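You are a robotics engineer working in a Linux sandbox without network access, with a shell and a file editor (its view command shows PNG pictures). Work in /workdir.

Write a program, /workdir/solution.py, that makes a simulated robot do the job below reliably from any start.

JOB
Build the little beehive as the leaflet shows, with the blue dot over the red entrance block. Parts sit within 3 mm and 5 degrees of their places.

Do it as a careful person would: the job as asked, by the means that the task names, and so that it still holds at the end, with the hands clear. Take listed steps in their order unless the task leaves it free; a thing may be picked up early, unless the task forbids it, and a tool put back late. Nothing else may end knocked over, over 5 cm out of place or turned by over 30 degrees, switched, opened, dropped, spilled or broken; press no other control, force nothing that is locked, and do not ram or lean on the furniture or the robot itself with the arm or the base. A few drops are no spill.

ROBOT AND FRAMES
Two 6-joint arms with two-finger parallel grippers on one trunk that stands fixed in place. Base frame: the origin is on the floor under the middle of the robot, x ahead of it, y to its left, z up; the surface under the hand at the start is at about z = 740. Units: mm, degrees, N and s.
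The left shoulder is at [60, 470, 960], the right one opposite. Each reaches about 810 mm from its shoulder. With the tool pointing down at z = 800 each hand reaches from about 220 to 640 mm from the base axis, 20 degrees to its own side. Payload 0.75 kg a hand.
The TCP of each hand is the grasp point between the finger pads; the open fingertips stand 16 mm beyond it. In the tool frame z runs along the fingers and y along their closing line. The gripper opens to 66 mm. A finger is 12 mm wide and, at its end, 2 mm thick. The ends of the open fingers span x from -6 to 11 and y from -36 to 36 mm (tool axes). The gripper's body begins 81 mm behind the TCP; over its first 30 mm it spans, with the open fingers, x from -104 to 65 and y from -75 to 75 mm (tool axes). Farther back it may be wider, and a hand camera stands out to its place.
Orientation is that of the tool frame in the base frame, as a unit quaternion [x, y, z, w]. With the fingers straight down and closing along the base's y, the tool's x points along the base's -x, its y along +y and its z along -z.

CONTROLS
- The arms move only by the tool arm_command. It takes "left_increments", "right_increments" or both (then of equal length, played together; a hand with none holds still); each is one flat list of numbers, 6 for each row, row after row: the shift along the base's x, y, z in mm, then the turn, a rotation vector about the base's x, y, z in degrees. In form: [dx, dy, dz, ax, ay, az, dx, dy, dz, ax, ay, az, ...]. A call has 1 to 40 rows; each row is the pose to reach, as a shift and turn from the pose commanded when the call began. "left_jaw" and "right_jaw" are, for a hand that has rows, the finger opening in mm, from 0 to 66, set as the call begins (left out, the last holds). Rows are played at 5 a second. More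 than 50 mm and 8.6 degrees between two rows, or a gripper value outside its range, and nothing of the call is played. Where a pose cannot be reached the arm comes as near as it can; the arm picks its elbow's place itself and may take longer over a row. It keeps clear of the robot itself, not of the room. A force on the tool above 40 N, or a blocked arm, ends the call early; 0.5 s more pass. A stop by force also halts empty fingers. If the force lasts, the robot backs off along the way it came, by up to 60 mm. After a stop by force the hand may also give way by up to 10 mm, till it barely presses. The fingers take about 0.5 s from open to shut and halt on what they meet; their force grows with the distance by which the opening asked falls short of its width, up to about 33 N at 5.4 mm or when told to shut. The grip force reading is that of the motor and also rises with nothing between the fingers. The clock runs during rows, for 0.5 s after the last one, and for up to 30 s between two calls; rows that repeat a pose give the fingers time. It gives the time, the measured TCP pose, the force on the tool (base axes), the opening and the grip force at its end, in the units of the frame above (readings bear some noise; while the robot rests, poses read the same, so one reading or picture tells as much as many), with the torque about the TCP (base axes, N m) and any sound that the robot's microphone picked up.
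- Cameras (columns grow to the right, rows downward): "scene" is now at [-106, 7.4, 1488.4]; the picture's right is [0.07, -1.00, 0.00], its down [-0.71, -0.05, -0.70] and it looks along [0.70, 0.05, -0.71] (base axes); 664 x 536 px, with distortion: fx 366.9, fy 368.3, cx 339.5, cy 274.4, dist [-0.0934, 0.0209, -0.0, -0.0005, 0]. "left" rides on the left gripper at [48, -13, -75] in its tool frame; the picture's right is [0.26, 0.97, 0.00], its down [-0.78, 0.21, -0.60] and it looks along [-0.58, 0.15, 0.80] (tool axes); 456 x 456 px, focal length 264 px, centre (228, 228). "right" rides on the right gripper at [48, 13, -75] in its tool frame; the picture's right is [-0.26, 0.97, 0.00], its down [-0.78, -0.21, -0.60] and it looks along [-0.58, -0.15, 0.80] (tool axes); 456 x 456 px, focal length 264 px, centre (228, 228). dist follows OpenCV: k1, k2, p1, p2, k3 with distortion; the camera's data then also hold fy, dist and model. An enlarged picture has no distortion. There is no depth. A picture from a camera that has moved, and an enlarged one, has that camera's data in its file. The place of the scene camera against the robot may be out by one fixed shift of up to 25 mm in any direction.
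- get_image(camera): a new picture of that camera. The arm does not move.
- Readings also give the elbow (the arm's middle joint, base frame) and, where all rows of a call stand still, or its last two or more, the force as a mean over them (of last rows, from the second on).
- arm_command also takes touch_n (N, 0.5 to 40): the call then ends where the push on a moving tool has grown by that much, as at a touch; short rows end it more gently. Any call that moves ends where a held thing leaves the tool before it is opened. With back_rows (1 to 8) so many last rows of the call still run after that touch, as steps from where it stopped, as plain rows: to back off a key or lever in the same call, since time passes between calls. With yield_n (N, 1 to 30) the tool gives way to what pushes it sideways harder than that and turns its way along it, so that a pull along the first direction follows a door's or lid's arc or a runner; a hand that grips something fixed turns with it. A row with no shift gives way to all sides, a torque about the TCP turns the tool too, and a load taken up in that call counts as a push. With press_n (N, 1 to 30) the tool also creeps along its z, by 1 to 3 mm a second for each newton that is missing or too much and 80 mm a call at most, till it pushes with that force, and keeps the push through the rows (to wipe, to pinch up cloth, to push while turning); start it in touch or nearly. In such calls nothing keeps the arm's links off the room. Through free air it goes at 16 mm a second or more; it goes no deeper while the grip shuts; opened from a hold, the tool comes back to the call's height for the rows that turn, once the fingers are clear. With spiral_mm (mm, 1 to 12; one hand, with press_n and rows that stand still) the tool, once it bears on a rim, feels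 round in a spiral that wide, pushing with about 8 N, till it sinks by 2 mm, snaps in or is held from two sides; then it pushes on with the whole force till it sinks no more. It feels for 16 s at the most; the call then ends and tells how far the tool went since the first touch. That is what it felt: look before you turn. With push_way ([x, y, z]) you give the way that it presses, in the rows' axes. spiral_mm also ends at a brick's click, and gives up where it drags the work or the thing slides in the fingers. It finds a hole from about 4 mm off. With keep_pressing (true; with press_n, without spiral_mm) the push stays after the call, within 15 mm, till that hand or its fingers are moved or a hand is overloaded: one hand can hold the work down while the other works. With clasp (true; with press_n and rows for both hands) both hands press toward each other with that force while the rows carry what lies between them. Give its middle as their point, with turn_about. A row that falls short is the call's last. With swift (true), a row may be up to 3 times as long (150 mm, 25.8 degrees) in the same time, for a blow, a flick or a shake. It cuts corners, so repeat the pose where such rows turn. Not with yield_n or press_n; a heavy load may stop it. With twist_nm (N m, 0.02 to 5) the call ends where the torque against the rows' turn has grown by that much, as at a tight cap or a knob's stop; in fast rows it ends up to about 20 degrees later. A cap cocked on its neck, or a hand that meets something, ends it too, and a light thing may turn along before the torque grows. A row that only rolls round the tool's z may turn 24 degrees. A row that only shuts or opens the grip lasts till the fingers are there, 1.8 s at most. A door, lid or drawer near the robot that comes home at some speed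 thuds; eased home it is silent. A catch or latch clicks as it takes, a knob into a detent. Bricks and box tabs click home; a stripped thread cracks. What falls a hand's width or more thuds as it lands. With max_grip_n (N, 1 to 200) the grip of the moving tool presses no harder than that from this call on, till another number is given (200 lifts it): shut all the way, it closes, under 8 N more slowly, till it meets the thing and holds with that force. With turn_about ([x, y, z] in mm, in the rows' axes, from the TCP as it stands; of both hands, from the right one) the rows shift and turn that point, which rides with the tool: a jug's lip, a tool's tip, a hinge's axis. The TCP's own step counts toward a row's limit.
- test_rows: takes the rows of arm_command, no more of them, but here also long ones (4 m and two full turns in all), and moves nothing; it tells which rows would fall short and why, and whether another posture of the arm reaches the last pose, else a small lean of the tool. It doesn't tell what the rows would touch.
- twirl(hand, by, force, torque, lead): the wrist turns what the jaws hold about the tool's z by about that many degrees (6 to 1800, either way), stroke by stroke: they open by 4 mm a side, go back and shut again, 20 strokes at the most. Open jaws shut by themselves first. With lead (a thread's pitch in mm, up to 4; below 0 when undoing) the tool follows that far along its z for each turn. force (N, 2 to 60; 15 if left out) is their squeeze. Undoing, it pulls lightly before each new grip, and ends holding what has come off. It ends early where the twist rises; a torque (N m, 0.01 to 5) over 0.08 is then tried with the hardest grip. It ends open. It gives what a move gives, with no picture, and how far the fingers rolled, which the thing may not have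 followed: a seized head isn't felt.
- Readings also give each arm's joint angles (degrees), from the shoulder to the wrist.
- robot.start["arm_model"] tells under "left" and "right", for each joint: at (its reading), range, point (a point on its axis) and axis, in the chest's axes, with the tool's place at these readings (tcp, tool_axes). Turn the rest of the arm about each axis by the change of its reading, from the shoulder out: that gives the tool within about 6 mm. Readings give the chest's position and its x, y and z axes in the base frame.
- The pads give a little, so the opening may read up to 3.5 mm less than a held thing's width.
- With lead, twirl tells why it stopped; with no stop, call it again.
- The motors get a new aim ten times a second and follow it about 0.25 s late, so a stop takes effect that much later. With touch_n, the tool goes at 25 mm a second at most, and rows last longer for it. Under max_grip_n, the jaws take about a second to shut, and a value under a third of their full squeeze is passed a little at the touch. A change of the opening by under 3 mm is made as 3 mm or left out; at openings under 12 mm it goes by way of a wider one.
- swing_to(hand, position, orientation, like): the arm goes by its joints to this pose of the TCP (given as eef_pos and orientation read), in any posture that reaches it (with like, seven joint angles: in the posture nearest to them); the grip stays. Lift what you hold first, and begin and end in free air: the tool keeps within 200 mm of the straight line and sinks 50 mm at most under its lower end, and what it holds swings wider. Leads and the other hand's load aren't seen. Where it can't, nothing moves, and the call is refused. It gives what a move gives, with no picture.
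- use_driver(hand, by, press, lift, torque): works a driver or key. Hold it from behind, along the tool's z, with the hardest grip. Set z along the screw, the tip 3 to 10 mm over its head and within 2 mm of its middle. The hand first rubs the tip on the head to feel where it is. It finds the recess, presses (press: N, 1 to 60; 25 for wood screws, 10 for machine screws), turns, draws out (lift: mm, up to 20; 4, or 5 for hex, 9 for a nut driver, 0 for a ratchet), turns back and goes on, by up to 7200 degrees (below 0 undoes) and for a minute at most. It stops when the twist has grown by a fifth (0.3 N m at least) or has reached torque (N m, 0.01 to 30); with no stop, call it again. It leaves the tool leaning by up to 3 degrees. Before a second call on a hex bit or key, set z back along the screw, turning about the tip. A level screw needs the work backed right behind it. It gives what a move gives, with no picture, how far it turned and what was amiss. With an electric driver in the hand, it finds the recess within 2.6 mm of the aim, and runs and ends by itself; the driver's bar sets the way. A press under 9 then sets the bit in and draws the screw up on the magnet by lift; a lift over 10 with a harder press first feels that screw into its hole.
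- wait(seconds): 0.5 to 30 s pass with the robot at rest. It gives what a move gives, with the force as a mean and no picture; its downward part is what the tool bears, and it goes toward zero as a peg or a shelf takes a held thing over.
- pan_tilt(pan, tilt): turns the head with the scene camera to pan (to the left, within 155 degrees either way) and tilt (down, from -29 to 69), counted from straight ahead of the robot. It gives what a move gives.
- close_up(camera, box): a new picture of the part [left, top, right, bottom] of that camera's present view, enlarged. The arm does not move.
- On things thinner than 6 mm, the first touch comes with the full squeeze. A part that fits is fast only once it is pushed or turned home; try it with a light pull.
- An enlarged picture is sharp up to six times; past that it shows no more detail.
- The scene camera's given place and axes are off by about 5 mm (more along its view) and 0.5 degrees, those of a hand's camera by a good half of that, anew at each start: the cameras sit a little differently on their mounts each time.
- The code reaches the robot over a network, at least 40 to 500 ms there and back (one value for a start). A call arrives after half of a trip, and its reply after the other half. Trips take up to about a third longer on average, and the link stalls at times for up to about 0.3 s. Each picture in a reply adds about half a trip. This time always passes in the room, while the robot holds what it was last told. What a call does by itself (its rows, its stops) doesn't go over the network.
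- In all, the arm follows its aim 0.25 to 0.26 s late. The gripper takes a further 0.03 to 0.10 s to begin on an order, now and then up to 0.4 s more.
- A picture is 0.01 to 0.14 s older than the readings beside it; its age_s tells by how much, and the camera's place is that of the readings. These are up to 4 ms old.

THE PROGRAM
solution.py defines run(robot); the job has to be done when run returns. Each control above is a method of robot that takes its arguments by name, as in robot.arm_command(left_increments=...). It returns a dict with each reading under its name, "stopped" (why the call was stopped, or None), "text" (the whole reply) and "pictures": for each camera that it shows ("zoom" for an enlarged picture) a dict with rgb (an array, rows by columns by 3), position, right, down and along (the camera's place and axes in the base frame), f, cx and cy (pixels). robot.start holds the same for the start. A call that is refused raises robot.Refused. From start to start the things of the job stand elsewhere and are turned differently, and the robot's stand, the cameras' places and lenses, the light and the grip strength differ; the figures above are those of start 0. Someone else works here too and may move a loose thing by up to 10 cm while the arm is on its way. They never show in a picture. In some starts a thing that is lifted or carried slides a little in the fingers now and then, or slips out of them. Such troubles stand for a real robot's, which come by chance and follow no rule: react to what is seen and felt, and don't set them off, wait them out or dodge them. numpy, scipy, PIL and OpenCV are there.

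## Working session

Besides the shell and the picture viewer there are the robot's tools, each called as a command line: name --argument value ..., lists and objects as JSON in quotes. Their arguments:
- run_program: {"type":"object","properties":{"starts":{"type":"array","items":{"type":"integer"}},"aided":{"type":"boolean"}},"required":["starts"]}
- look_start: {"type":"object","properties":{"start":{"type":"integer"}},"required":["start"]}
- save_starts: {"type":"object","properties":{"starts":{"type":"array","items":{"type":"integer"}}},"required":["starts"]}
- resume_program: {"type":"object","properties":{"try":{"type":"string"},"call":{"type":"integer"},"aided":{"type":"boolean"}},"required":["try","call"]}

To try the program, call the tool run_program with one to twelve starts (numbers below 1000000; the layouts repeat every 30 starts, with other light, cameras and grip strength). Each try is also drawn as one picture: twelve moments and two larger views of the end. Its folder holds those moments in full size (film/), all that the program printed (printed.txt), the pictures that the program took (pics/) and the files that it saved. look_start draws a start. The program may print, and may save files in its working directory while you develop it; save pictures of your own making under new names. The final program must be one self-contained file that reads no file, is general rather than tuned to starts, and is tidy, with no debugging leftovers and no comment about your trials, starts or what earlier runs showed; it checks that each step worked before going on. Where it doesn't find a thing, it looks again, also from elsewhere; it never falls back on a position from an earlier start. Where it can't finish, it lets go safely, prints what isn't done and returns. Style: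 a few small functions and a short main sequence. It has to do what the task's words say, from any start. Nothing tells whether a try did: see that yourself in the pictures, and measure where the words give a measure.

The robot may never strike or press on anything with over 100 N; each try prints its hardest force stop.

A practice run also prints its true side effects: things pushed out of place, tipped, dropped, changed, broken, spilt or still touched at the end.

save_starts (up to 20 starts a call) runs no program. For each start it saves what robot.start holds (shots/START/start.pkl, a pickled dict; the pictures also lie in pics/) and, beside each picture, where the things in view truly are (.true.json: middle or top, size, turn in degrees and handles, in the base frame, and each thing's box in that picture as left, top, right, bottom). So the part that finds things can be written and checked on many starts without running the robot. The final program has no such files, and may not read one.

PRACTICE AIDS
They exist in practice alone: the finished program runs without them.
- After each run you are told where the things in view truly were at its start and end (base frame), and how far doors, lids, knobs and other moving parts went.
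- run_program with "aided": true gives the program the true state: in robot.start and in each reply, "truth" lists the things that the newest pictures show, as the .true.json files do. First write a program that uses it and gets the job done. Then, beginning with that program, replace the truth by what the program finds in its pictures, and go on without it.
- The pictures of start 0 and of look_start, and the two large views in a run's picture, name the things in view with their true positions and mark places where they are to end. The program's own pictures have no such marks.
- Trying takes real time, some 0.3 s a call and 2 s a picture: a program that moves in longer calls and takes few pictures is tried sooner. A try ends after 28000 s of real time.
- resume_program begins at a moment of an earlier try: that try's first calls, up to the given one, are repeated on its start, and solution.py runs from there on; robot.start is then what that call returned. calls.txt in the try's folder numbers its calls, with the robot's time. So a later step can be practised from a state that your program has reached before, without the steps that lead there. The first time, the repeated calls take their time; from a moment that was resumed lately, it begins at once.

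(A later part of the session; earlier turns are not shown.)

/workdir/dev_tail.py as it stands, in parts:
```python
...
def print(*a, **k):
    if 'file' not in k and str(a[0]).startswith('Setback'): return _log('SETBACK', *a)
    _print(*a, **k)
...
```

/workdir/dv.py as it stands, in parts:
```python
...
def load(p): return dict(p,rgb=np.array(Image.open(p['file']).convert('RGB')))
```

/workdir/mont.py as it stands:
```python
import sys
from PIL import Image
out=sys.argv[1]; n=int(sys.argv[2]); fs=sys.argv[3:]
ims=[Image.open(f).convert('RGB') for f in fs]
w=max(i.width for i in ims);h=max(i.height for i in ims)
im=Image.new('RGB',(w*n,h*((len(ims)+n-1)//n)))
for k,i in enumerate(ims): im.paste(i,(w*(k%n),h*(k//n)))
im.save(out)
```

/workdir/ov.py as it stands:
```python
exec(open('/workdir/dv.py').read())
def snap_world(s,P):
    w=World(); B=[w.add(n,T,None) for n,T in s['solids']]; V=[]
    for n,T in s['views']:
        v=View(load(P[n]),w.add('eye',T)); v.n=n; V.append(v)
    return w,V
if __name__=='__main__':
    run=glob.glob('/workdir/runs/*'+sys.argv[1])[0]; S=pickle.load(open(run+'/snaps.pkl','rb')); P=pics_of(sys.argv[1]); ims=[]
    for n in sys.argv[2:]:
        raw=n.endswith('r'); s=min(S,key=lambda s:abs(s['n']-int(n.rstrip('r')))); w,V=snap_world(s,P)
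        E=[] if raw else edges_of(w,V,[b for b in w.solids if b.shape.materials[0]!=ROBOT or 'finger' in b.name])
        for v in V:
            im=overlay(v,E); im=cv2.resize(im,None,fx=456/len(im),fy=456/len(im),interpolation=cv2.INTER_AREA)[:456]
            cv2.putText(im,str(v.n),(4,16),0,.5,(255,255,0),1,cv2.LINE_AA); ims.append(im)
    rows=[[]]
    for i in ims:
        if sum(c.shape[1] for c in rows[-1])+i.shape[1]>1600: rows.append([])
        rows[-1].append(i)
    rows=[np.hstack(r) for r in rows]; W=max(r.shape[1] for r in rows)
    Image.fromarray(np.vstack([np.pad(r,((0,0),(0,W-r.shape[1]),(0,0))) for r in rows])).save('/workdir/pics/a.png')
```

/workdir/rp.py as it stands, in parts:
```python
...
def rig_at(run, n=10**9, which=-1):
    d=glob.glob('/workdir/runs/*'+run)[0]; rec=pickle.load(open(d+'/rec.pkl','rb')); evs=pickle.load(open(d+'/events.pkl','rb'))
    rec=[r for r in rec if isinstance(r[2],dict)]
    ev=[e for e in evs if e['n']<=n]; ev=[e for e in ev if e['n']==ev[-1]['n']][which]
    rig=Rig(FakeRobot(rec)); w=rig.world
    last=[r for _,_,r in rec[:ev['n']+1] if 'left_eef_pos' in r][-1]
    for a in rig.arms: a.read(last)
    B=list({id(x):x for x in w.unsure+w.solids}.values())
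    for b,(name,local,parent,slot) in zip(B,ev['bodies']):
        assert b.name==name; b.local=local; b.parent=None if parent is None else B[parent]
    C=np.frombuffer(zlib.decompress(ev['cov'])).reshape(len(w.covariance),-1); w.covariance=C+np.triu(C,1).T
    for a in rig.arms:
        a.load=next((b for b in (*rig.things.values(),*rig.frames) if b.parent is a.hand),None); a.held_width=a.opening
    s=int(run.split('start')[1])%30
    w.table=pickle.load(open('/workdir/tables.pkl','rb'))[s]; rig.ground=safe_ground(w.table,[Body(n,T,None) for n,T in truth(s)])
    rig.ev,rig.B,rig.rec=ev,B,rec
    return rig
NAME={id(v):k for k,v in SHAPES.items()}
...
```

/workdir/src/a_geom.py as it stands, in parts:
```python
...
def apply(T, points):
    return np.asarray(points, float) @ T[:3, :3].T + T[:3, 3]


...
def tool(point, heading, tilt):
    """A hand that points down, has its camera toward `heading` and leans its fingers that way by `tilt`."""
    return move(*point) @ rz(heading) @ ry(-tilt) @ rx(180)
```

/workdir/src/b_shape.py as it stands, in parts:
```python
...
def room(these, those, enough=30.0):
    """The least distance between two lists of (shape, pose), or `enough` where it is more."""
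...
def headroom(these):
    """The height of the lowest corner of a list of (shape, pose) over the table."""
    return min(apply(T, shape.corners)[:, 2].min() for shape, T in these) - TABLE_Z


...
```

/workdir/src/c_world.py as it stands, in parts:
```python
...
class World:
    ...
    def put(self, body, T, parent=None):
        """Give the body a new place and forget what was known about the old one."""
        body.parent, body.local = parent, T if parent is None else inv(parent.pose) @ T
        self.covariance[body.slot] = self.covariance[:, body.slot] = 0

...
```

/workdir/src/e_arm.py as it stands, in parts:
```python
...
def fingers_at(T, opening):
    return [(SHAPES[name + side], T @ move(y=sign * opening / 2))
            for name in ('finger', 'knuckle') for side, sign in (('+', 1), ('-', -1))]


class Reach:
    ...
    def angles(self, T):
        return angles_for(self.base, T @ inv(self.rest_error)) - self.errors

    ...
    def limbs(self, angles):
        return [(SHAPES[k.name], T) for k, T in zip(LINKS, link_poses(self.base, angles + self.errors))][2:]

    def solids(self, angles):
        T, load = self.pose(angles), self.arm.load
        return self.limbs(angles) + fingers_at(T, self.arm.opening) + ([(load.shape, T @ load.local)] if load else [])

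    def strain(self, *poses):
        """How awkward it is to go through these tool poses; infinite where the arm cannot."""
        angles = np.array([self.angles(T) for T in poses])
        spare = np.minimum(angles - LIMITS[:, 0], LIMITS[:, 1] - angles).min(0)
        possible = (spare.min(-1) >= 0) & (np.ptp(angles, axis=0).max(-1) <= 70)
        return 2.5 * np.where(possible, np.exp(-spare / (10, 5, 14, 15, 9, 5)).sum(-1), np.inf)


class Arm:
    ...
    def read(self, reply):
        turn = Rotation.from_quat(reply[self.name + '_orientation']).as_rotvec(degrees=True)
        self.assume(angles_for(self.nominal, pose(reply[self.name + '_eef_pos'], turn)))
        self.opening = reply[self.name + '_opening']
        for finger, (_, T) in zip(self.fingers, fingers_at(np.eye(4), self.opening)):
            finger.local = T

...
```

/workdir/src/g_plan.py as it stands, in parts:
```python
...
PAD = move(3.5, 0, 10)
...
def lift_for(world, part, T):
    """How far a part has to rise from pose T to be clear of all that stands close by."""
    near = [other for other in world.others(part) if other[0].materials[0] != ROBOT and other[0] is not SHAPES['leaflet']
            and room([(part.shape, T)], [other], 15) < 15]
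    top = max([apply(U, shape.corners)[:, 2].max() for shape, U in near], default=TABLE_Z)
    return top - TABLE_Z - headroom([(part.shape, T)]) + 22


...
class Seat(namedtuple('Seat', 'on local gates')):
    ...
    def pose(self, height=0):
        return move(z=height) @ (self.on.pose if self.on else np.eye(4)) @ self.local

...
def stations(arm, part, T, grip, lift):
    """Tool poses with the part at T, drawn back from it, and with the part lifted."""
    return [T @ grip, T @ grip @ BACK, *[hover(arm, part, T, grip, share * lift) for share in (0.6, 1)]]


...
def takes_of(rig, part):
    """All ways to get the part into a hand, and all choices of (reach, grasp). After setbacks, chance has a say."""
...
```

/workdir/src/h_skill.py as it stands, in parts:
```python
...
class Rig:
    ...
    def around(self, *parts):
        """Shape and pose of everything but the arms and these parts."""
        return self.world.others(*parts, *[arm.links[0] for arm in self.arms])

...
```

run_program --starts '[201,203,205,207,209,211,150,154]' --aided true

```text
start 201: the program ran to its end; ended at 1771 s after 380 calls; force stops 0; side effects: none; picture: runs/022_start201/film.png
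truly, at the start (base frame, mm): hive floor middle [411.0, 130.0, 766.0], turned -96.0 degrees; entrance block middle [497.0, 276.0, 748.0], turned -178.0 degrees; hive box middle [560.0, 413.0, 795.0], turned -102.0 degrees; queen screen middle [464.0, -244.0, 813.0], turned -101.0 degrees; bee feeder middle [335.0, -318.0, 797.0], turned -14.0 degrees; comb frame middle [501.0, -44.0, 803.0], turned -101.0 degrees; comb frame middle [493.0, -83.0, 803.0], turned -101.0 degrees; comb frame middle [486.0, -122.0, 803.0], turned -101.0 degrees; comb frame middle [479.0, -162.0, 803.0], turned -101.0 degrees; comb frame middle [472.0, -201.0, 803.0], turned -101.0 degrees; cover board middle [304.0, -104.0, 754.0], turned 86.0 degrees; hive roof middle [367.0, 422.0, 778.0], turned -100.0 degrees; comb rack middle [483.0, -142.0, 755.0], turned -101.0 degrees
truly, at the end (base frame, mm): hive floor middle [411.0, 130.0, 766.0], turned -96.0 degrees; entrance block middle [497.0, 276.0, 748.0], turned -178.0 degrees; hive box middle [422.0, 128.0, 835.0], turned -96.0 degrees; queen screen middle [416.0, 79.0, 825.0], turned 84.0 degrees; bee feeder middle [246.0, -309.0, 758.0], turned 117.0 degrees; comb frame middle [502.0, -38.0, 803.0], turned -101.0 degrees; comb frame middle [464.0, -95.0, 804.0], turned 82.0 degrees; comb frame middle [485.0, -128.0, 803.0], turned -101.0 degrees; comb frame middle [479.0, -162.0, 803.0], turned -101.0 degrees; comb frame middle [474.0, -190.0, 808.0], turned -101.0 degrees; cover board middle [304.0, -104.0, 754.0], turned 86.0 degrees; hive roof middle [367.0, 422.0, 778.0], turned -100.0 degrees
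Not in place: frame, frame, frame.
calls 380 time 1770.8 cpu 969

start 203: the program ran to its end; ended at 1501 s after 498 calls; force stops 0; side effects: none; picture: runs/022_start203/film.png
truly, at the start (base frame, mm): hive floor middle [460.0, 98.0, 766.0], turned -4.0 degrees; entrance block middle [297.0, 153.0, 748.0], turned 81.0 degrees; hive box middle [500.0, 373.0, 795.0], turned -89.0 degrees; queen screen middle [511.0, -271.0, 813.0], turned -94.0 degrees; bee feeder middle [340.0, -324.0, 797.0], turned -75.0 degrees; comb frame middle [524.0, -68.0, 803.0], turned -94.0 degrees; comb frame middle [521.0, -108.0, 803.0], turned -94.0 degrees; comb frame middle [519.0, -148.0, 803.0], turned -94.0 degrees; comb frame middle [516.0, -187.0, 803.0], turned -94.0 degrees; comb frame middle [514.0, -227.0, 803.0], turned -94.0 degrees; cover board middle [333.0, -139.0, 754.0], turned -91.0 degrees; hive roof middle [313.0, 407.0, 778.0], turned -92.0 degrees; comb rack middle [518.0, -168.0, 755.0], turned -94.0 degrees; beehive leaflet middle [757.0, 85.0, 873.0], turned -95.0 degrees
truly, at the end (base frame, mm): hive floor middle [460.0, 98.0, 766.0], turned -4.0 degrees; entrance block middle [297.0, 153.0, 748.0], turned 81.0 degrees; hive box middle [461.0, 108.0, 835.0], turned -4.0 degrees; queen screen middle [511.0, 104.0, 825.0], turned 176.0 degrees; bee feeder middle [340.0, -326.0, 797.0], turned -78.0 degrees; comb frame middle [222.0, -52.0, 750.0], turned 0.0 degrees; comb frame middle [381.0, 114.0, 837.0], turned -4.0 degrees; comb frame middle [409.0, 112.0, 837.0], turned -3.0 degrees; comb frame middle [494.0, 105.0, 837.0], turned -4.0 degrees; comb frame middle [518.0, -234.0, 803.0], turned -94.0 degrees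; cover board middle [331.0, -139.0, 754.0], turned -91.0 degrees; hive roof middle [313.0, 407.0, 778.0], turned -92.0 degrees
The hive is built.
calls 498 time 1500.7 cpu 542

start 205: the program ran to its end; ended at 2784 s after 665 calls; force stops 0; side effects: hive divider on the floor; hive frame on the floor; hive frame is still touched; picture: runs/022_start205/film.png
truly, at the start (base frame, mm): hive floor middle [506.0, 74.0, 766.0], turned -97.0 degrees; entrance block middle [363.0, 96.0, 748.0], turned -96.0 degrees; hive box middle [675.0, 398.0, 795.0], turned -98.0 degrees; queen screen middle [519.0, -294.0, 813.0], turned -97.0 degrees; bee feeder middle [347.0, -363.0, 797.0], turned -78.0 degrees; comb frame middle [545.0, -92.0, 803.0], turned -97.0 degrees; comb frame middle [540.0, -132.0, 803.0], turned -97.0 degrees; comb frame middle [535.0, -171.0, 803.0], turned -97.0 degrees; comb frame middle [530.0, -211.0, 803.0], turned -97.0 degrees; comb frame middle [525.0, -251.0, 803.0], turned -97.0 degrees; cover board middle [379.0, -156.0, 754.0], turned -96.0 degrees; hive roof middle [454.0, 353.0, 778.0], turned 80.0 degrees; comb rack middle [532.0, -191.0, 755.0], turned -97.0 degrees; beehive leaflet middle [745.0, 9.0, 873.0], turned -95.0 degrees
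truly, at the end (base frame, mm): hive floor middle [506.0, 75.0, 766.0], turned -97.0 degrees; entrance block middle [363.0, 96.0, 748.0], turned -96.0 degrees; hive box middle [517.0, 74.0, 835.0], turned -97.0 degrees; bee feeder middle [347.0, -363.0, 797.0], turned -78.0 degrees; comb frame middle [525.0, 153.0, 837.0], turned 83.0 degrees; comb frame middle [220.0, -143.0, 730.0], turned -72.0 degrees; comb frame middle [513.0, 42.0, 837.0], turned 83.0 degrees; comb frame middle [523.0, 125.0, 837.0], turned -97.0 degrees; cover board middle [379.0, -156.0, 754.0], turned -96.0 degrees; hive roof middle [454.0, 353.0, 778.0], turned 80.0 degrees
Not in place: screen.
calls 665 time 2783.6 cpu 1411

start 207: the program ran to its end; ended at 1271 s after 392 calls; force stops 0; side effects: none; picture: runs/022_start207/film.png
truly, at the start (base frame, mm): hive floor middle [472.0, 146.0, 766.0], turned 177.0 degrees; entrance block middle [271.0, 202.0, 748.0], turned 180.0 degrees; hive box middle [627.0, 482.0, 795.0], turned 169.0 degrees; queen screen middle [456.0, -187.0, 813.0], turned -105.0 degrees; bee feeder middle [426.0, -287.0, 797.0], turned 79.0 degrees; comb frame middle [509.0, 10.0, 803.0], turned -105.0 degrees; comb frame middle [499.0, -29.0, 803.0], turned -105.0 degrees; comb frame middle [488.0, -68.0, 803.0], turned -105.0 degrees; comb frame middle [478.0, -106.0, 803.0], turned -105.0 degrees; comb frame middle [468.0, -145.0, 803.0], turned -105.0 degrees; cover board middle [288.0, -83.0, 754.0], turned -98.0 degrees; hive roof middle [352.0, 486.0, 778.0], turned -88.0 degrees; comb rack middle [483.0, -87.0, 755.0], turned -105.0 degrees; beehive leaflet middle [715.0, 93.0, 873.0], turned -95.0 degrees
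truly, at the end (base frame, mm): hive floor middle [473.0, 146.0, 766.0], turned 177.0 degrees; entrance block middle [271.0, 202.0, 748.0], turned 180.0 degrees; hive box middle [473.0, 135.0, 835.0], turned 177.0 degrees; queen screen middle [310.0, -192.0, 752.0], turned 114.0 degrees; bee feeder middle [426.0, -287.0, 797.0], turned 79.0 degrees; comb frame middle [554.0, 130.0, 837.0], turned 177.0 degrees; comb frame middle [236.0, 86.0, 748.0], turned -177.0 degrees; comb frame middle [525.0, 132.0, 837.0], turned 177.0 degrees; comb frame middle [477.0, -112.0, 803.0], turned -105.0 degrees; comb frame middle [441.0, 137.0, 837.0], turned -4.0 degrees; cover board middle [288.0, -83.0, 754.0], turned -98.0 degrees; hive roof middle [352.0, 486.0, 778.0], turned -88.0 degrees
Not in place: screen.
calls 392 time 1271.2 cpu 577

start 209: the program ran to its end; ended at 1054 s after 234 calls; force stops 0; side effects: hive divider on the floor; picture: runs/022_start209/film.png
truly, at the start (base frame, mm): hive floor middle [403.0, 159.0, 766.0], turned -87.0 degrees; entrance block middle [524.0, 250.0, 748.0], turned -61.0 degrees; hive box middle [492.0, 430.0, 795.0], turned -90.0 degrees; queen screen middle [512.0, -256.0, 813.0], turned -87.0 degrees; bee feeder middle [273.0, 130.0, 797.0], turned -8.0 degrees; comb frame middle [503.0, -53.0, 803.0], turned -87.0 degrees; comb frame middle [505.0, -93.0, 803.0], turned -87.0 degrees; comb frame middle [507.0, -133.0, 803.0], turned -87.0 degrees; comb frame middle [509.0, -173.0, 803.0], turned -87.0 degrees; comb frame middle [511.0, -213.0, 803.0], turned -87.0 degrees; cover board middle [349.0, -117.0, 754.0], turned -80.0 degrees; hive roof middle [292.0, 461.0, 778.0], turned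 -83.0 degrees; comb rack middle [508.0, -153.0, 755.0], turned -87.0 degrees; beehive leaflet middle [725.0, 91.0, 873.0], turned -101.0 degrees
truly, at the end (base frame, mm): hive floor middle [403.0, 159.0, 766.0], turned -87.0 degrees; entrance block middle [524.0, 250.0, 748.0], turned -61.0 degrees; hive box middle [413.0, 160.0, 835.0], turned -87.0 degrees; bee feeder middle [273.0, 130.0, 797.0], turned -8.0 degrees; comb frame middle [503.0, -53.0, 803.0], turned -87.0 degrees; comb frame middle [505.0, -93.0, 803.0], turned -87.0 degrees; comb frame middle [507.0, -133.0, 803.0], turned -87.0 degrees; comb frame middle [509.0, -173.0, 803.0], turned -87.0 degrees; comb frame middle [511.0, -213.0, 803.0], turned -87.0 degrees; cover board middle [349.0, -117.0, 754.0], turned -80.0 degrees; hive roof middle [292.0, 461.0, 778.0], turned -83.0 degrees
Not in place: screen, frame, frame, frame.
calls 234 time 1054.2 cpu 575

start 211: the program ran to its end; ended at 1081 s after 379 calls; force stops 0; side effects: none; picture: runs/022_start211/film.png
truly, at the start (base frame, mm): hive floor middle [426.0, 24.0, 766.0], turned -177.0 degrees; entrance block middle [253.0, 40.0, 748.0], turned 88.0 degrees; hive box middle [616.0, 345.0, 795.0], turned 168.0 degrees; queen screen middle [462.0, -383.0, 813.0], turned -91.0 degrees; bee feeder middle [441.0, -469.0, 797.0], turned 61.0 degrees; comb frame middle [467.0, -179.0, 803.0], turned -91.0 degrees; comb frame middle [466.0, -219.0, 803.0], turned -91.0 degrees; comb frame middle [465.0, -259.0, 803.0], turned -91.0 degrees; comb frame middle [464.0, -299.0, 803.0], turned -91.0 degrees; comb frame middle [463.0, -339.0, 803.0], turned -91.0 degrees; cover board middle [295.0, -244.0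, 754.0], turned -88.0 degrees; hive roof middle [363.0, 340.0, 778.0], turned -88.0 degrees; comb rack middle [465.0, -279.0, 755.0], turned -91.0 degrees; beehive leaflet middle [676.0, -89.0, 873.0], turned -95.0 degrees
truly, at the end (base frame, mm): hive floor middle [426.0, 25.0, 766.0], turned -178.0 degrees; entrance block middle [253.0, 40.0, 748.0], turned 88.0 degrees; hive box middle [427.0, 15.0, 835.0], turned -178.0 degrees; queen screen middle [377.0, 13.0, 825.0], turned -178.0 degrees; bee feeder middle [441.0, -469.0, 797.0], turned 61.0 degrees; comb frame middle [507.0, 17.0, 837.0], turned 2.0 degrees; comb frame middle [396.0, 13.0, 837.0], turned 2.0 degrees; comb frame middle [479.0, 18.0, 837.0], turned 2.0 degrees; comb frame middle [464.0, -299.0, 803.0], turned -91.0 degrees; comb frame middle [463.0, -339.0, 803.0], turned -91.0 degrees; cover board middle [295.0, -244.0, 754.0], turned -88.0 degrees; hive roof middle [363.0, 340.0, 778.0], turned -88.0 degrees
The hive is built.
calls 379 time 1081.1 cpu 347

start 150: the program ran to its end; ended at 774 s after 224 calls; force stops 0; side effects: none; picture: runs/022_start150/film.png
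truly, at the start (base frame, mm): hive floor middle [481.0, 82.0, 766.0], turned -92.0 degrees; entrance block middle [620.0, 116.0, 748.0], turned 123.0 degrees; hive box middle [585.0, 387.0, 795.0], turned -92.0 degrees; queen screen middle [562.0, -317.0, 813.0], turned -98.0 degrees; bee feeder middle [433.0, -406.0, 797.0], turned -73.0 degrees; comb frame middle [592.0, -115.0, 803.0], turned -98.0 degrees; comb frame middle [586.0, -155.0, 803.0], turned -98.0 degrees; comb frame middle [580.0, -194.0, 803.0], turned -98.0 degrees; comb frame middle [574.0, -234.0, 803.0], turned -98.0 degrees; comb frame middle [568.0, -273.0, 803.0], turned -98.0 degrees; cover board middle [406.0, -189.0, 754.0], turned -87.0 degrees; hive roof middle [396.0, 354.0, 778.0], turned -97.0 degrees; comb rack middle [577.0, -214.0, 755.0], turned -98.0 degrees
truly, at the end (base frame, mm): hive floor middle [481.0, 82.0, 766.0], turned -92.0 degrees; entrance block middle [620.0, 116.0, 748.0], turned 123.0 degrees; hive box middle [492.0, 81.0, 835.0], turned -93.0 degrees; queen screen middle [490.0, 31.0, 825.0], turned 87.0 degrees; bee feeder middle [433.0, -406.0, 797.0], turned -73.0 degrees; comb frame middle [589.0, -114.0, 803.0], turned -98.0 degrees; comb frame middle [580.0, -195.0, 803.0], turned -98.0 degrees; comb frame middle [574.0, -234.0, 803.0], turned -98.0 degrees; comb frame middle [568.0, -274.0, 803.0], turned -98.0 degrees; cover board middle [388.0, -172.0, 754.0], turned -83.0 degrees; hive roof middle [396.0, 354.0, 778.0], turned -97.0 degrees
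Not in place: frame, frame, frame.
calls 224 time 774.0 cpu 380

start 154: the program ran to its end; ended at 1072 s after 197 calls; force stops 0; side effects: none; picture: runs/022_start154/film.png
truly, at the start (base frame, mm): hive floor middle [438.0, 223.0, 766.0], turned -23.0 degrees; entrance block middle [259.0, 215.0, 748.0], turned -76.0 degrees; hive box middle [498.0, 492.0, 795.0], turned -86.0 degrees; queen screen middle [517.0, -166.0, 813.0], turned -81.0 degrees; bee feeder middle [337.0, -220.0, 797.0], turned 77.0 degrees; comb frame middle [487.0, 36.0, 803.0], turned -81.0 degrees; comb frame middle [493.0, -4.0, 803.0], turned -81.0 degrees; comb frame middle [499.0, -44.0, 803.0], turned -81.0 degrees; comb frame middle [505.0, -83.0, 803.0], turned -81.0 degrees; comb frame middle [511.0, -123.0, 803.0], turned -81.0 degrees; cover board middle [307.0, -31.0, 754.0], turned -89.0 degrees; hive roof middle [295.0, 514.0, 778.0], turned -87.0 degrees; comb rack middle [502.0, -63.0, 755.0], turned -81.0 degrees
truly, at the end (base frame, mm): hive floor middle [438.0, 223.0, 766.0], turned -23.0 degrees; entrance block middle [259.0, 215.0, 748.0], turned -76.0 degrees; hive box middle [443.0, 232.0, 835.0], turned -23.0 degrees; queen screen middle [451.0, -366.0, 742.0], turned 77.0 degrees; bee feeder middle [336.0, -220.0, 797.0], turned 78.0 degrees; comb frame middle [438.0, 260.0, 828.0], turned 71.0 degrees; comb frame middle [493.0, -4.0, 803.0], turned -81.0 degrees; comb frame middle [499.0, -44.0, 803.0], turned -81.0 degrees; comb frame middle [505.0, -83.0, 803.0], turned -81.0 degrees; comb frame middle [317.0, -102.0, 758.0], turned 97.0 degrees; cover board middle [307.0, -31.0, 754.0], turned -89.0 degrees; hive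 roof middle [295.0, 514.0, 778.0], turned -87.0 degrees
Not in place: screen, frame, frame, frame.
calls 197 time 1072.0 cpu 698
```

```bash
cd /workdir && cat > dr.sh <<'E'
#!/bin/bash
for d in /workdir/runs/$1*; do echo "== $(basename $d)"; grep -E 'SEATED|SETBACK|Traceback|DROP|REFUSED|> find |= locate_fallen|< choose_plan|< clearing' $d/log.txt | sed -E 's/ +/ /g; s/\[ /[/g; s/ \]/]/g; s/^ ([0-9]+) [0-9]+/\1/; s/ d \[[^]]*\]//; s/(SEATED \w+ \w+).*/\1/; s/SETBACK Setback://; s/locate_fallen/lf/; s/< choose_plan P\(([0-9.]+) V\((\w)\w+ [0-9.]+ G\(([0-9.]+,S-?[0-9]+,\[[^]]*\]).*/plan \1 \2 \3/; s/([0-9]{2,})\.[0-9]*/\1/g; s/ z \[.*//; s/stopped in row.*tool.*/slip/; s/(lf \w+ [0-9.]+) \[[^]]*\]/\1/' | uniq -f1 | cut -c1-140 | head -${2:-40}; done
E
chmod +x dr.sh; ./dr.sh 022 36 | grep -v 'box True\|plan .* 7.2'
```

```text
== 022_start150
70 plan 4.7 r 5.0,S0,[0. -49 92]
87 DROP screen [408 -149 883] [-28 -6.3 96]
89  practice drop.
93 > find screen
94 = lf screen 0.54 [417 -183 769] [-168 -80 -94] TRUE d=[-5.8 -0.1 2.6] yaw -87 tilt 100
101 = lf screen 0.66 [416 -183 772] [-176 -79 -86] TRUE d=[-4.6 -0.8 0.2] yaw -87 tilt 100
101 plan 14 r 15,S-32,[0. 37 12]
115 SEATED screen False
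116 > find board
119 plan 4.2 r 5.2,S0,[1.2 37 12]
162 SEATED screen True
164 plan 6.5 r 20,S0,[0. -47 83]
164 plan 4.5 r 20,S0,[0. -47 83]
181 DROP frame [595 -47 1011] [-35 47 -146]
183  practice drop.
187 > find frame
188 = lf frame 0.82 [553 -19 842] [-163 -0.2 -91] TRUE d=[33 69 -1.2] yaw -174 tilt 82
195 = lf frame 0.74 [610 2.1 784] [81 0.1 -174] TRUE d=[-3.2 -2.3 -0.1] yaw -174 tilt 82
195 < choose_plan cpu 5.4
195 < choose_plan cpu 5.7
195 < choose_plan cpu 5.5
195 < choose_plan cpu 5.4
195  no hand can bring the frame to its place.
202 < choose_plan cpu 5.4
202 < choose_plan cpu 5.6
202 < choose_plan cpu 5.8
202  no hand can bring the frame to its place.
205 < choose_plan cpu 5.5
205 < choose_plan cpu 5.2
205 < choose_plan cpu 5.8
205  no hand can bring the frame to its place.
208 < choose_plan cpu 5.6
208 < choose_plan cpu 5.5
208 < choose_plan cpu 5.4
== 022_start154
68 plan 4.1 r 5.0,S0,[0. -49 92]
82 DROP screen [509 -146 949] [-6.3 15 -100]
84  practice drop.
92 > find screen
93 = lf screen 0.37 [475 -289 756] [-3.1 74 -130] TRUE d=[11 -29 -31] yaw 77 tilt 90
102 = lf screen 0.35 [567 -79 794] [-92 19 111] TRUE d=[-60 -263 -50] yaw 77 tilt 90
107 = lf screen 0.35 [512 -93 861] [-179 -10 98] TRUE d=[-59 -283 -59] yaw 77 tilt 90
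108 = lf screen 0.50 [463 -294 755] [-66 76 176] TRUE d=[14 -16 -18] yaw 77 tilt 90
114 = lf screen 0.74 [481 -305 742] [104 -89 -35] TRUE d=[-8.4 -3.1 -0.5] yaw 77 tilt 90
114 < choose_plan cpu 7.1
114 < choose_plan cpu 6.7
114 < choose_plan cpu 6.8
114 < choose_plan cpu 6.4
114 < choose_plan cpu 6.6
114  no hand can bring the screen to its place.
119 < choose_plan cpu 6.1
119 < choose_plan cpu 6.4
119 < choose_plan cpu 6.2
119 < choose_plan cpu 6.4
119  no hand can bring the screen to its place.
122 < choose_plan cpu 5.9
122 < choose_plan cpu 6.3
122 < choose_plan cpu 6.0
122 < choose_plan cpu 6.2
122 < choose_plan cpu 6.3
122  no hand can bring the screen to its place.
125 < choose_plan cpu 6.1
125 < choose_plan cpu 6.2
125 < choose_plan cpu 5.8
125 < choose_plan cpu 6.2
125  no hand can bring the screen to its place.
128 < choose_plan cpu 6.0
128 < choose_plan cpu 6.1
128 < choose_plan cpu 5.8
== 022_start201
67 plan 4.2 r 5.0,S0,[0. -45 112]
85 DROP screen [462 -202 911] [-26 28 -158]
87  practice drop.
96 > find feeder
121 > find screen
123 = lf screen 0.67 [259 -308 811] [-175 -63 -28] TRUE d=[18 2.9 -18] yaw 157 tilt 112
128 = lf screen 0.81 [273 -318 788] [179 68 156] TRUE d=[2.4 12 -1.] yaw 157 tilt 112
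128 plan 12 r 11,S-18,[0. 38 12]
146 SEATED screen False
147 > find feeder
166 = lf feeder 0.79 [295 -347 758] [-62 89 92] TRUE d=[1.6 13 -0.6] yaw 117 tilt 90
170 = lf feeder 0.76 [295 -347 757] [-153 89 0.7] TRUE d=[1.7 13 0.4] yaw 117 tilt 90
170 plan 3.1 r 4.9,S0,[-2.3 37 12]
214 SEATED screen True
216 plan 5.8 l 8.0,S0,[0. 0. 100]
216 plan 4.9 r 20,S0,[0. -47 83]
234 DROP frame [469 -86 922] [-57 24 161]
236  practice drop.
242 > find frame
243 = lf frame 0.73 [476 -89 751] [6.8 22 -97] TRUE d=[-4.1 13 5.9] yaw 82 tilt 24
250 = lf frame 0.79 [471 -88 757] [6.4 22 -98] TRUE d=[1.4 12 -0.3] yaw 82 tilt 24
255 = lf frame 0.78 [471 -88 757] [6.4 22 -98] TRUE d=[1.3 12 -0.3] yaw 82 tilt 24
261 = lf frame 0.79 [471 -88 757] [6.3 22 -98] TRUE d=[1.3 12 -0.3] yaw 82 tilt 24
266 = lf frame 0.78 [471 -88 757] [-6.4 -22 82] TRUE d=[1.3 12 -0.3] yaw 82 tilt 24
267 = lf frame 0.52 [448 -84 787] [7.5 21 -97] TRUE d=[24 7.1 -30] yaw 82 tilt 24
272 = lf frame 0.79 [470 -88 757] [6.4 22 -98] TRUE d=[1.7 12 -0.4] yaw 82 tilt 24
277 = lf frame 0.77 [470 -88 757] [-6.4 -22 82] TRUE d=[1.8 12 -0.6] yaw 82 tilt 24
284 = lf frame 0.65 [471 -90 755] [-6.9 -22 82] TRUE d=[0.6 14 1.5] yaw 82 tilt 24
289 = lf frame 0.76 [471 -88 757] [-6.4 -22 82] TRUE d=[1.2 12 -0.2] yaw 82 tilt 24
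294 = lf frame 0.77 [470 -88 757] [-6.3 -22 82] TRUE d=[1.7 12 -0.4] yaw 82 tilt 24
299 = lf frame 0.62 [469 -89 759] [6.1 22 -98] TRUE d=[2.6 12 -2.3] yaw 82 tilt 24
304 = lf frame 0.78 [471 -88 757] [-6.5 -22 82] TRUE d=[1.1 12 0.1] yaw 82 tilt 24
309 = lf frame 0.77 [470 -88 757] [6.4 22 -98] TRUE d=[1.5 12 -0.4] yaw 82 tilt 24
311 = lf frame 0.56 [471 -87 758] [-6.7 -23 82] TRUE d=[0.8 11 -1.2] yaw 82 tilt 24
== 022_start203
69 plan 4.8 r 5.0,S0,[0. -49 92]
83 DROP screen [514 -254 873] [-1.4 6.8 -106]
85  practice drop.
94 > find screen
95 = lf screen 0.71 [410 -275 804] [90 0. -91] TRUE d=[-2.6 -15 -7.2] yaw -91 tilt 90
102 = lf screen 0.70 [414 -278 797] [89 0.1 -91] TRUE d=[-6.5 -12 -0.1] yaw -91 tilt 90
102 plan 6.0 r 5.0,S0,[0. 49 92]
160 SEATED screen True
162 plan 3.2 r 8.0,S0,[0. 0. 98]
178 DROP frame [508 -22 957] [-5.1 14 -113]
180  practice drop.
185 > find frame
186 = lf frame 0.67 [531 148 863] [85 -56 -2.4] TRUE d=[-4.7 -206 -62] yaw -94 tilt 0
193 = lf frame 0.73 [568 83 761] [-36 0.3 -4.] TRUE d=[-50 -221 0.] yaw -94 tilt 0
198 = lf frame 0.44 [566 102 743] [1. 9.9 -177] TRUE d=[-36 -211 9.6] yaw -94 tilt 0
204 = lf frame 0.72 [529 -95 834] [-179 0.3 86] TRUE d=[-8.1 -12 19] yaw -94 tilt 0
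209 = lf frame 0.79 [529 -95 751] [0. -0.1 -93] TRUE d=[-8.5 -12 0.4] yaw -94 tilt 0
209 plan 3.1 r 8.0,S0,[0. 0. 98]
226  the right arm: slip
234 > find frame
235 = lf frame 0.79 [519 -94 760] [1.1 0. -94] TRUE d=[-1.2 -12 -8.8] yaw -94 tilt 0
241 = lf frame 0.72 [524 -95 752] [0. 0. -94] TRUE d=[-7.3 -11 -0.4] yaw -94 tilt 0
241 plan 3.1 r 8.0,S0,[0. 0. 98]
286 SEATED frame True
288 plan 4.2 r 20,S0,[0. -47 83]
293  the frame is not where it was.
301 > find frame
302 = lf frame 0.68 [500 -135 777] [60 6.8 81] TRUE d=[-26 -8.4 1.4] yaw -94 tilt 0
308 = lf frame 0.51 [462 -158 747] [-22 84 -27] TRUE d=[6.1 14 50] yaw -94 tilt 0
313 = lf frame 0.76 [526 -134 751] [0. 0.2 -93] TRUE d=[-7.8 -13 0.5] yaw -94 tilt 0
313 plan 4.2 r 20,S0,[0. -47 83]
332 DROP frame [524 -136 902] [-0.3 0. -94]
334  practice drop.
342 > find frame
== 022_start205
72 plan 5.6 r 5.0,S0,[0. -49 92]
85 DROP screen [446 -181 910] [-38 1.6 131]
87  practice drop.
94 > find screen
95 = lf screen 0.64 [434 -225 779] [53 39 173] TRUE d=[63 -209 -805] yaw 49 tilt 90
102 = lf screen 0.54 [332 -178 746] [165 -84 3.4] TRUE d=[88 -193 -739] yaw 49 tilt 90
107 = lf screen 0.65 [331 -180 745] [160 -85 10] TRUE d=[89 -192 -739] yaw 49 tilt 90
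113 = lf screen 0.81 [458 -198 746] [-154 -88 148] TRUE d=[83 -191 -743] yaw 49 tilt 90
113 < choose_plan cpu 5.1
113  no hand can bring the screen to its place.
118 < choose_plan cpu 5.5
118 < choose_plan cpu 5.3
118 < choose_plan cpu 5.4
118 < choose_plan cpu 5.3
118  no hand can bring the screen to its place.
121 < choose_plan cpu 5.5
121 < choose_plan cpu 5.4
121 < choose_plan cpu 5.2
121 < choose_plan cpu 5.4
121  no hand can bring the screen to its place.
124 < choose_plan cpu 5.0
124 < choose_plan cpu 5.1
124  no hand can bring the screen to its place.
127 < choose_plan cpu 5.1
127  no hand can bring the screen to its place.
130 < choose_plan cpu 5.2
130 < choose_plan cpu 5.0
130  no hand can bring the screen to its place.
133 < choose_plan cpu 5.0
133  no hand can bring the screen to its place.
136 < choose_plan cpu 5.2
136 < choose_plan cpu 5.3
136 < choose_plan cpu 5.1
136  no hand can bring the screen to its place.
== 022_start207
77 plan 3.4 r 5.0,S0,[0. -49 92]
93 DROP screen [461 -89 921] [-51 19 147]
95  practice drop.
105 > find screen
106 = lf screen 0.71 [267 -154 751] [54 -88 103] TRUE d=[-14 -14 0.2] yaw 113 tilt 90
113 = lf screen 0.75 [267 -154 752] [89 -89 68] TRUE d=[-14 -14 -0.9] yaw 113 tilt 90
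113 < choose_plan cpu 6.4
113 < choose_plan cpu 6.3
113 < choose_plan cpu 5.1
113 < choose_plan cpu 6.1
113 < choose_plan cpu 5.9
113  no hand can bring the screen to its place.
118 < choose_plan cpu 5.6
118 < choose_plan cpu 5.7
118 < choose_plan cpu 5.8
118 < choose_plan cpu 6.2
118 < choose_plan cpu 6.4
118  no hand can bring the screen to its place.
121 < choose_plan cpu 6.6
121 < choose_plan cpu 6.5
121 < choose_plan cpu 6.2
121 < choose_plan cpu 6.7
121 < choose_plan cpu 6.5
121  no hand can bring the screen to its place.
124 < choose_plan cpu 6.5
124 < choose_plan cpu 6.0
124 < choose_plan cpu 6.3
124 < choose_plan cpu 6.4
124  no hand can bring the screen to its place.
127 < choose_plan cpu 6.2
127 < choose_plan cpu 6.0
127 < choose_plan cpu 5.6
127 < choose_plan cpu 5.8
127 < choose_plan cpu 6.3
== 022_start209
73 plan 4.6 r 5.0,S0,[0. -49 92]
88 DROP screen [473 -259 857] [-12 7. -129]
90  practice drop.
97 > find screen
98 = lf screen 0.65 [437 -232 784] [69 21 93] TRUE d=[-42 381 -803] yaw -80 tilt 90
105 = lf screen 0.72 [512 -260 757] [151 -79 118] TRUE d=[-60 359 -745] yaw -80 tilt 90
110 = lf screen 0.68 [514 -258 751] [174 -85 98] TRUE d=[-59 357 -744] yaw -80 tilt 90
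116 = lf screen 0.56 [572 -225 753] [108 -75 -104] TRUE d=[-59 388 -746] yaw -80 tilt 90
121 = lf screen 0.53 [569 -198 750] [-91 80 91] TRUE d=[-55 361 -748] yaw -80 tilt 90
122 = lf screen 0.43 [115 -427 1076] [-95 -45 170] TRUE d=[350 647 -1070] yaw -80 tilt 90
126 = lf screen 0.26 [55 -440 1067] [54 31 5.4] TRUE d=[373 649 -1095] yaw -80 tilt 90
129 = lf screen 0.41 [13 -453 1102] [-115 -22 -33] TRUE d=[399 572 -1076] yaw -80 tilt 90
136 = lf screen 0.48 [436 -138 853] [73 71 -118] TRUE d=[75 285 -856] yaw -80 tilt 90
142 = lf screen 0.00 [291 -147 744] [129 -89 63] TRUE d=[100 293 -742] yaw -80 tilt 90
147 = lf screen 0.38 [292 -152 740] [-100 88 -81] TRUE d=[101 292 -738] yaw -80 tilt 90
151 = lf screen 0.71 [339 -178 1022] [-33 -51 141] TRUE d=[101 389 -1051] yaw -80 tilt 90
157 = lf screen 0.07 [470 -253 768] [-12 9. -129] TRUE d=[-22 429 -825] yaw -80 tilt 90
162 = lf screen 0.00 [471 -183 732] [1.9 -89 95] TRUE d=[-27 404 -730] yaw -80 tilt 90
164 = lf screen 0.64 [642 -220 792] [-73 15 93] TRUE d=[-131 379 -807] yaw -80 tilt 90
171 = lf screen 0.00 [605 -156 733] [72 -89 9.1] TRUE d=[-144 377 -731] yaw -80 tilt 90
176 = lf screen 0.09 [516 -316 802] [72 4.4 -136] TRUE d=[-22 435 -818] yaw -80 tilt 90
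178 = lf screen 0.72 [446 -192 746] [71 74 73] TRUE d=[-56 350 -749] yaw -80 tilt 90
183 = lf screen 0.68 [445 -197 743] [2.9 87 5.7] TRUE d=[-55 354 -744] yaw -80 tilt 90
188 = lf screen 0.73 [510 -257 745] [32 89 125] TRUE d=[-55 356 -743] yaw -80 tilt 90
191 = lf screen 0.63 [485 -238 778] [-30 20 -86] TRUE d=[-65 415 -826] yaw -80 tilt 90
197 = lf screen 0.70 [518 -253 769] [-175 -74 89] TRUE d=[-63 354 -751] yaw -80 tilt 90
202 = lf screen 0.66 [512 -255 742] [-66 84 24] TRUE d=[-58 354 -743] yaw -80 tilt 90
205 = lf screen 0.62 [488 -316 887] [106 -37 -85] TRUE d=[21 491 -871] yaw -80 tilt 90
211 = lf screen 0.31 [499 -437 982] [-58 -57 -39] TRUE d=[-59 539 -997] yaw -80 tilt 90
216 = lf screen 0.14 [533 -298 807] [-72 -12 53] TRUE d=[-31 426 -823] yaw -80 tilt 90
218 = lf screen 0.79 [580 -226 806] [74 -8.5 -87] TRUE d=[-69 387 -820] yaw -80 tilt 90
223 = lf screen 0.66 [512 -262 754] [173 -89 99] TRUE d=[-57 360 -751] yaw -80 tilt 90
228 = lf screen 0.63 [514 -261 749] [21 -88 -108] TRUE d=[-59 359 -748] yaw -80 tilt 90
229 SETBACK MISSING the screen is nowhere to be seen
== 022_start211
66 plan 1.1 r 5.0,S0,[0. 0. 112]
89 DROP screen [384 24 875] [-0.1 -0.3 -177]
91  practice drop.
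96 > find screen
97 = lf screen 0.87 [319 22 751] [-3.2 75 -1.4] TRUE d=[-2.3 -12 57] yaw -178 tilt 0
103 = lf screen 0.65 [385 24 764] [-0.1 0. -177] TRUE d=[-8.7 -12 -0.6] yaw -178 tilt 0
104 plan 4.9 r 8.0,S0,[0. 0. 98]
117 DROP frame [485 -124 882] [-4.8 17 -112]
119  practice drop.
123 > find frame
124 = lf frame 0.76 [344 -95 751] [-28 74 -56] TRUE d=[-8.7 -11 -0.4] yaw -57 tilt 76
131 = lf frame 0.74 [344 -95 751] [-28 74 -56] TRUE d=[-8.5 -11 -0.4] yaw -57 tilt 76
131 plan 9.4 r 8.2,S0,[3.1 -53 83]
185 SEATED frame True
187 plan 1.3 r 8.0,S0,[0. 0. 97]
201 DROP frame [475 -162 888] [-8.4 13 -130]
203  practice drop.
210 > find frame
211 = lf frame 0.79 [449 -129 773] [-84 -78 137] TRUE d=[-8.9 -12 0.3] yaw -43 tilt 89
218 = lf frame 0.73 [449 -130 774] [84 78 -43] TRUE d=[-8.4 -12 -0.2] yaw -43 tilt 89
218 plan 7.5 r 8.2,S0,[-9.3 -28 83]
281 SEATED frame True
283 plan 2.0 r 8.0,S0,[0. 0. 98]
296 DROP frame [564 -97 901] [-47 13 145]
298  practice drop.
302 > find frame
303 = lf frame 0.76 [581 -72 765] [85 -60 -73] TRUE d=[-17 -10 9.4] yaw 104 tilt 89
310 = lf frame 0.76 [573 -70 776] [-88 59 104] TRUE d=[-9.2 -12 -0.6] yaw 104 tilt 89
310 plan 8.2 r 8.2,S0,[-8. -27 83]
370 SEATED frame True
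```

```bash
cd /workdir && sed -i "s/ | uniq -f1/ | grep -v 'choose_plan cpu' | uniq -f1/" dr.sh; for s in 154 205 207; do ./dr.sh 022_start$s 200 | grep -v 'box True\|plan .* 7.2\|screen\|practice drop' | head -42 | cut -c1-110; done;  ./dr.sh 022_start203 200 | awk '$1>335' | cut -c1-110| grep -v 'practice drop'
```

```text
== 022_start154
68 plan 4.1 r 5.0,S0,[0. -49 92]
138 plan 2.1 l 8.0,S0,[0. 0. 98]
153 DROP frame [456 156 947] [-25 0.7 38]
161 > find frame
162 = lf frame 0.64 [490 260 842] [114 -24 -108] TRUE d=[-6. -6.5 5.] yaw 71 tilt 112
169 = lf frame 0.72 [485 258 847] [113 -24 -107] TRUE d=[-0.8 -4.3 -0.9] yaw 71 tilt 112
169  no hand can bring the frame to its place.
== 022_start205
72 plan 5.6 r 5.0,S0,[0. -49 92]
137 plan 6.4 r 20,S0,[0. -47 83]
137 plan 5.1 r 20,S0,[0. -47 83]
155 DROP frame [508 -129 910] [-1.4 4.6 -102]
162 > find frame
163 = lf frame 0.70 [578 -108 827] [93 46 174] TRUE d=[-39 -33 -22] yaw -97 tilt 0
169 = lf frame 0.82 [566 -85 751] [-0.1 0.1 82] TRUE d=[-21 -6.1 0.4] yaw -97 tilt 0
169 plan 6.5 r 20,S0,[0. 47 83]
226 SEATED frame True
228 plan 4.6 r 20,S0,[0. -47 83]
240  the right hand missed the frame.
251 plan 4.1 r 20,S0,[0. -47 83]
256  the frame is not where it was.
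263 > find frame
264 = lf frame 0.58 [651 -89 775] [43 45 172] TRUE d=[-94 -120 1.7] yaw -97 tilt 0
271 = lf frame 0.25 [553 -70 753] [3. 3.7 -97] TRUE d=[-14 -99 -1.] yaw -97 tilt 0
276 = lf frame 0.51 [536 -15 837] [-173 -2.6 -96] TRUE d=[-7. -154 16] yaw -97 tilt 0
282 = lf frame 0.35 [512 -113 744] [-150 -89 -37] TRUE d=[-27 -50 58] yaw -97 tilt 0
287 = lf frame 0.39 [561 -98 768] [0.2 -1.4 -97] TRUE d=[-26 -74 -16] yaw -97 tilt 0
288 = lf frame 0.53 [414 -424 885] [-10 -29 -97] TRUE d=[98 150 -126] yaw -97 tilt 0
293 = lf frame 0.60 [517 -92 772] [63 84 56] TRUE d=[-32 -73 28] yaw -97 tilt 0
298 = lf frame 0.29 [556 -179 758] [138 -87 123] TRUE d=[-28 -43 46] yaw -97 tilt 0
300 = lf frame 0.00 [616 -94 803] [94 -87 -102] TRUE d=[-30 -83 0.1] yaw -97 tilt 0
302 = lf frame 0.00 [580 -135 813] [123 -66 166] TRUE d=[-30 -83 0.2] yaw -97 tilt 0
306 = lf frame 0.00 [616 -94 803] [94 -87 -102] TRUE d=[-30 -83 0.1] yaw -97 tilt 0
308 = lf frame 0.48 [552 -164 862] [-92 -43 -6.1] TRUE d=[-24 -58 -57] yaw -97 tilt 0
314 = lf frame 0.75 [554 -165 751] [-0.1 0.1 -97] TRUE d=[-19 -6. 0.6] yaw -97 tilt 0
314 plan 4.0 r 20,S0,[0. -47 83]
331 DROP frame [543 -161 909] [-3. 6.3 -112]
341 > find frame
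342 = lf frame 0.38 [608 -114 843] [-89 -15 -4.7] TRUE d=[-82 -147 -41] yaw -97 tilt 0
349 = lf frame 0.27 [670 -65 738] [0.4 17 175] TRUE d=[-124 -146 16] yaw -97 tilt 0
355 = lf frame 0.32 [556 -165 855] [-11 -0.8 -102] TRUE d=[-36 -43 -102] yaw -97 tilt 0
361 = lf frame 0.74 [550 -206 751] [-0.2 0.1 82] TRUE d=[-19 -5.1 0.7] yaw -97 tilt 0
361 plan 4.3 r 20,S0,[0. 47 83]
423 SEATED frame True
425 plan 3.8 r 20,S0,[0. -47 83]
433  the frame is not where it was.
440 > find frame
441 = lf frame 0.65 [636 -21 784] [44 -49 -8.5] TRUE d=[-91 95 29] yaw 83 tilt 0
449 = lf frame 0.74 [543 -17 845] [-177 2.7 83] TRUE d=[-28 61 42] yaw 83 tilt 0
== 022_start207
77 plan 3.4 r 5.0,S0,[0. -49 92]
137 plan 3.4 l 8.0,S0,[0. 0. 98]
150 DROP frame [485 51 959] [-3.5 -11 -77]
157 > find frame
158 = lf frame 0.69 [228 36 853] [-168 31 -155] TRUE d=[-7.6 -23 -54] yaw 160 tilt 82
164 = lf frame 0.75 [214 10 749] [40 -79 160] TRUE d=[-12 -13 -0.6] yaw 160 tilt 82
164 plan 7.8 r 8.2,S0,[-3.1 53 83]
220 SEATED frame True
222 plan 1.6 l 8.0,S0,[0. 0. 98]
236 DROP frame [495 -5.1 879] [-10 -18 -76]
243 > find frame
244 = lf frame 0.81 [480 -129 754] [0.5 -8.1 -104] TRUE d=[-3.6 16 -2.2] yaw -105 tilt 0
250 = lf frame 0.76 [480 -130 753] [-0.1 8.3 75] TRUE d=[-4.4 17 -0.9] yaw -105 tilt 0
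250 plan 9.7 r 12,S0,[-0. 43 45]
300 SEATED frame True
302 plan 2.7 l 8.0,S0,[0. 0. 98]
316 DROP frame [497 -37 890] [-22 -26 -53]
322 > find frame
323 = lf frame 0.56 [244 -5. 798] [-59 72 -110] TRUE d=[13 -20 -39] yaw 65 tilt 86
329 = lf frame 0.71 [268 -10 763] [-66 79 -114] TRUE d=[-11 -15 -0.4] yaw 65 tilt 86
329 plan 6.7 r 8.2,S0,[3.1 -53 83]
383 SEATED frame True
== 022_start203
342 > find frame
343 = lf frame 0.59 [483 -135 786] [31 6.5 79] TRUE d=[3.5 -12 -26] yaw -93 tilt 0
349 = lf frame 0.77 [523 -174 752] [-0.1 0.1 86] TRUE d=[-7.8 -13 -0.4] yaw -94 tilt 0
349 plan 4.3 r 20,S0,[0. 47 83]
404 SEATED frame True
406 plan 1.8 r 8.0,S0,[0. 0. 98]
420 DROP frame [520 -61 855] [-11 24 -123]
426 > find frame
427 = lf frame 0.82 [471 -205 788] [178 -72 155] TRUE d=[-6.4 -13 -1.3] yaw -26 tilt 108
434 = lf frame 0.76 [472 -206 786] [-179 71 -26] TRUE d=[-7.3 -12 -0.] yaw -26 tilt 108
434 plan 6.7 r 8.2,S0,[-9.3 -28 83]
489 SEATED frame True
```

```bash
cd /workdir; python ov.py 022_start150 195; cp pics/a.png pics/b.png; python ov.py 022_start154 169; cp pics/a.png pics/c.png; python ov.py 022_start201 250; python mont.py pics/d.png 1 pics/b.png pics/c.png pics/a.png; cat > rwhy.py <<'E'
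exec(open('rp.py').read())
def after(run,n):
    rig=rig_at(run,n); d=glob.glob('/workdir/runs/*'+run)[0]; sn=[s for s in pickle.load(open(d+'/snaps.pkl','rb')) if s['n']==n][-1]; part=rig.B[rig.ev['body']]
    rig.world.put(part,sn['solids'][rig.world.solids.index(part)][1]); part.fell=True; return rig,part
def worst(solids,obs):
    return min([(room([a],[b]),NAME[id(a[0])],NAME[id(b[0])]) for a in solids for b in obs]+[(headroom([a]),NAME[id(a[0])],'table') for a in solids])
if __name__=='__main__':
    rig,part=after(sys.argv[1],int(sys.argv[2]))
    takes,choices=takes_of(rig,part); obst=rig.around(part); lift=lift_for(rig.world,part,part.pose); R=[]
    for reach,g in choices:
        U=part.pose@g.local; P=stations(reach.arm,part,part.pose,g.local,lift)
        if reach.strain(U)<np.inf:
            a=worst([s for V in P for s in fingers_at(V,g.width+1)],obst); b=worst([s for V in P for s in reach.limbs(reach.angles(V))+fingers_at(V,g.width+6)[2:]],obst)
            R.append((min(a[0]-.6,b[0]-3),f"   {reach.arm.name[0]} {apply(g.local@PAD,(0,0,0)).round()} w{g.width} dir{U[:3,2].round(1)} st{[round(float(reach.strain(V)),1) for V in P]} {a[0]:.1f} {a[1]}/{a[2]} {b[0]:.1f} {b[1]}/{b[2]}"))
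    print('  takes',len(takes),'lift',round(lift))
    for _,s in sorted(set(R),reverse=True)[:6]: print(s)
E
python rwhy.py 022_start150 195; python rwhy.py 022_start154 169; python rwhy.py 022_start201 250 | head -3
```

```text
  takes 0 lift 38
   l [ 0. 47. 83.] w20 dir[ 0.1 -0.7 -0.7] st[2.1, 0.8, 1.9, 1.7] -3.6 knuckle-/box -3.8 knuckle-/box
   l [ 0. 46. 84.] w20 dir[ 0.1 -0.7 -0.7] st[1.5, 0.6, 1.3, 1.2] -5.6 knuckle-/box -5.6 knuckle-/box
   l [ 0. 47. 83.] w20 dir[ 0.1 -0.8 -0.6] st[1.2, 0.5, 1.0, 1.0] -6.8 knuckle-/box -6.8 knuckle-/box
   l [ 8. 54. 83.] w8.2 dir[ 0.8  0.2 -0.6] st[0.9, 0.4, 0.8, 0.7] -7.5 knuckle-/screen -7.5 knuckle-/screen
   l [-0. 46. 84.] w20 dir[ 0.1 -0.7 -0.7] st[1.4, 0.5, 1.2, 1.1] -8.4 knuckle+/box -8.4 knuckle+/box
   l [ 0. 47. 83.] w20 dir[ 0.1 -0.7 -0.7] st[1.8, 0.7, 1.6, 1.4] -8.8 knuckle+/box -8.8 knuckle+/box
  takes 0 lift 148
   l [ 7. 55. 83.] w8.2 dir[ 0.4  0.1 -0.9] st[0.3, 0.2, 0.1, 0.1] -2.6 finger+/box 8.4 knuckle+/box
   l [-0. 43.  6.] w12 dir[-0.3 -0.3 -0.9] st[1.0, 1.5, inf, inf] -3.2 finger-/box 28.1 knuckle-/box
   l [ 0. 42. 43.] w12 dir[-0.6 -0.2 -0.8] st[0.5, 1.4, 1.4, inf] -3.2 finger+/box 4.5 knuckle+/box
   l [-0. 43.  8.] w12 dir[ 0.5 -0.5 -0.7] st[1.8, 1.5, 1.0, 0.7] -3.3 finger-/box 1.7 knuckle-/box
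   l [ 0. 43.  6.] w12 dir[-0.3 -0.3 -0.9] st[0.1, 0.3, 0.4, 1.0] -3.4 finger+/box 26.5 knuckle+/box
   l [-0. 44.  7.] w12 dir[ 0.3 -0.5 -0.8] st[0.3, 0.3, 0.5, 1.5] -3.4 finger-/box 15.9 knuckle-/box
  takes 50 lift 124
   r [ -0. -42.  47.] w12 dir[ 0.7  0.2 -0.7] st[0.6, 0.5, 0.5, 0.3] 14.0 finger+/frame 17.6 palm/trunk
   r [  0. -42.  47.] w12 dir[ 0.7  0.2 -0.7] st[0.7, 0.5, 0.5, 0.3] 14.3 finger-/frame 15.5 knuckle-/frame
```

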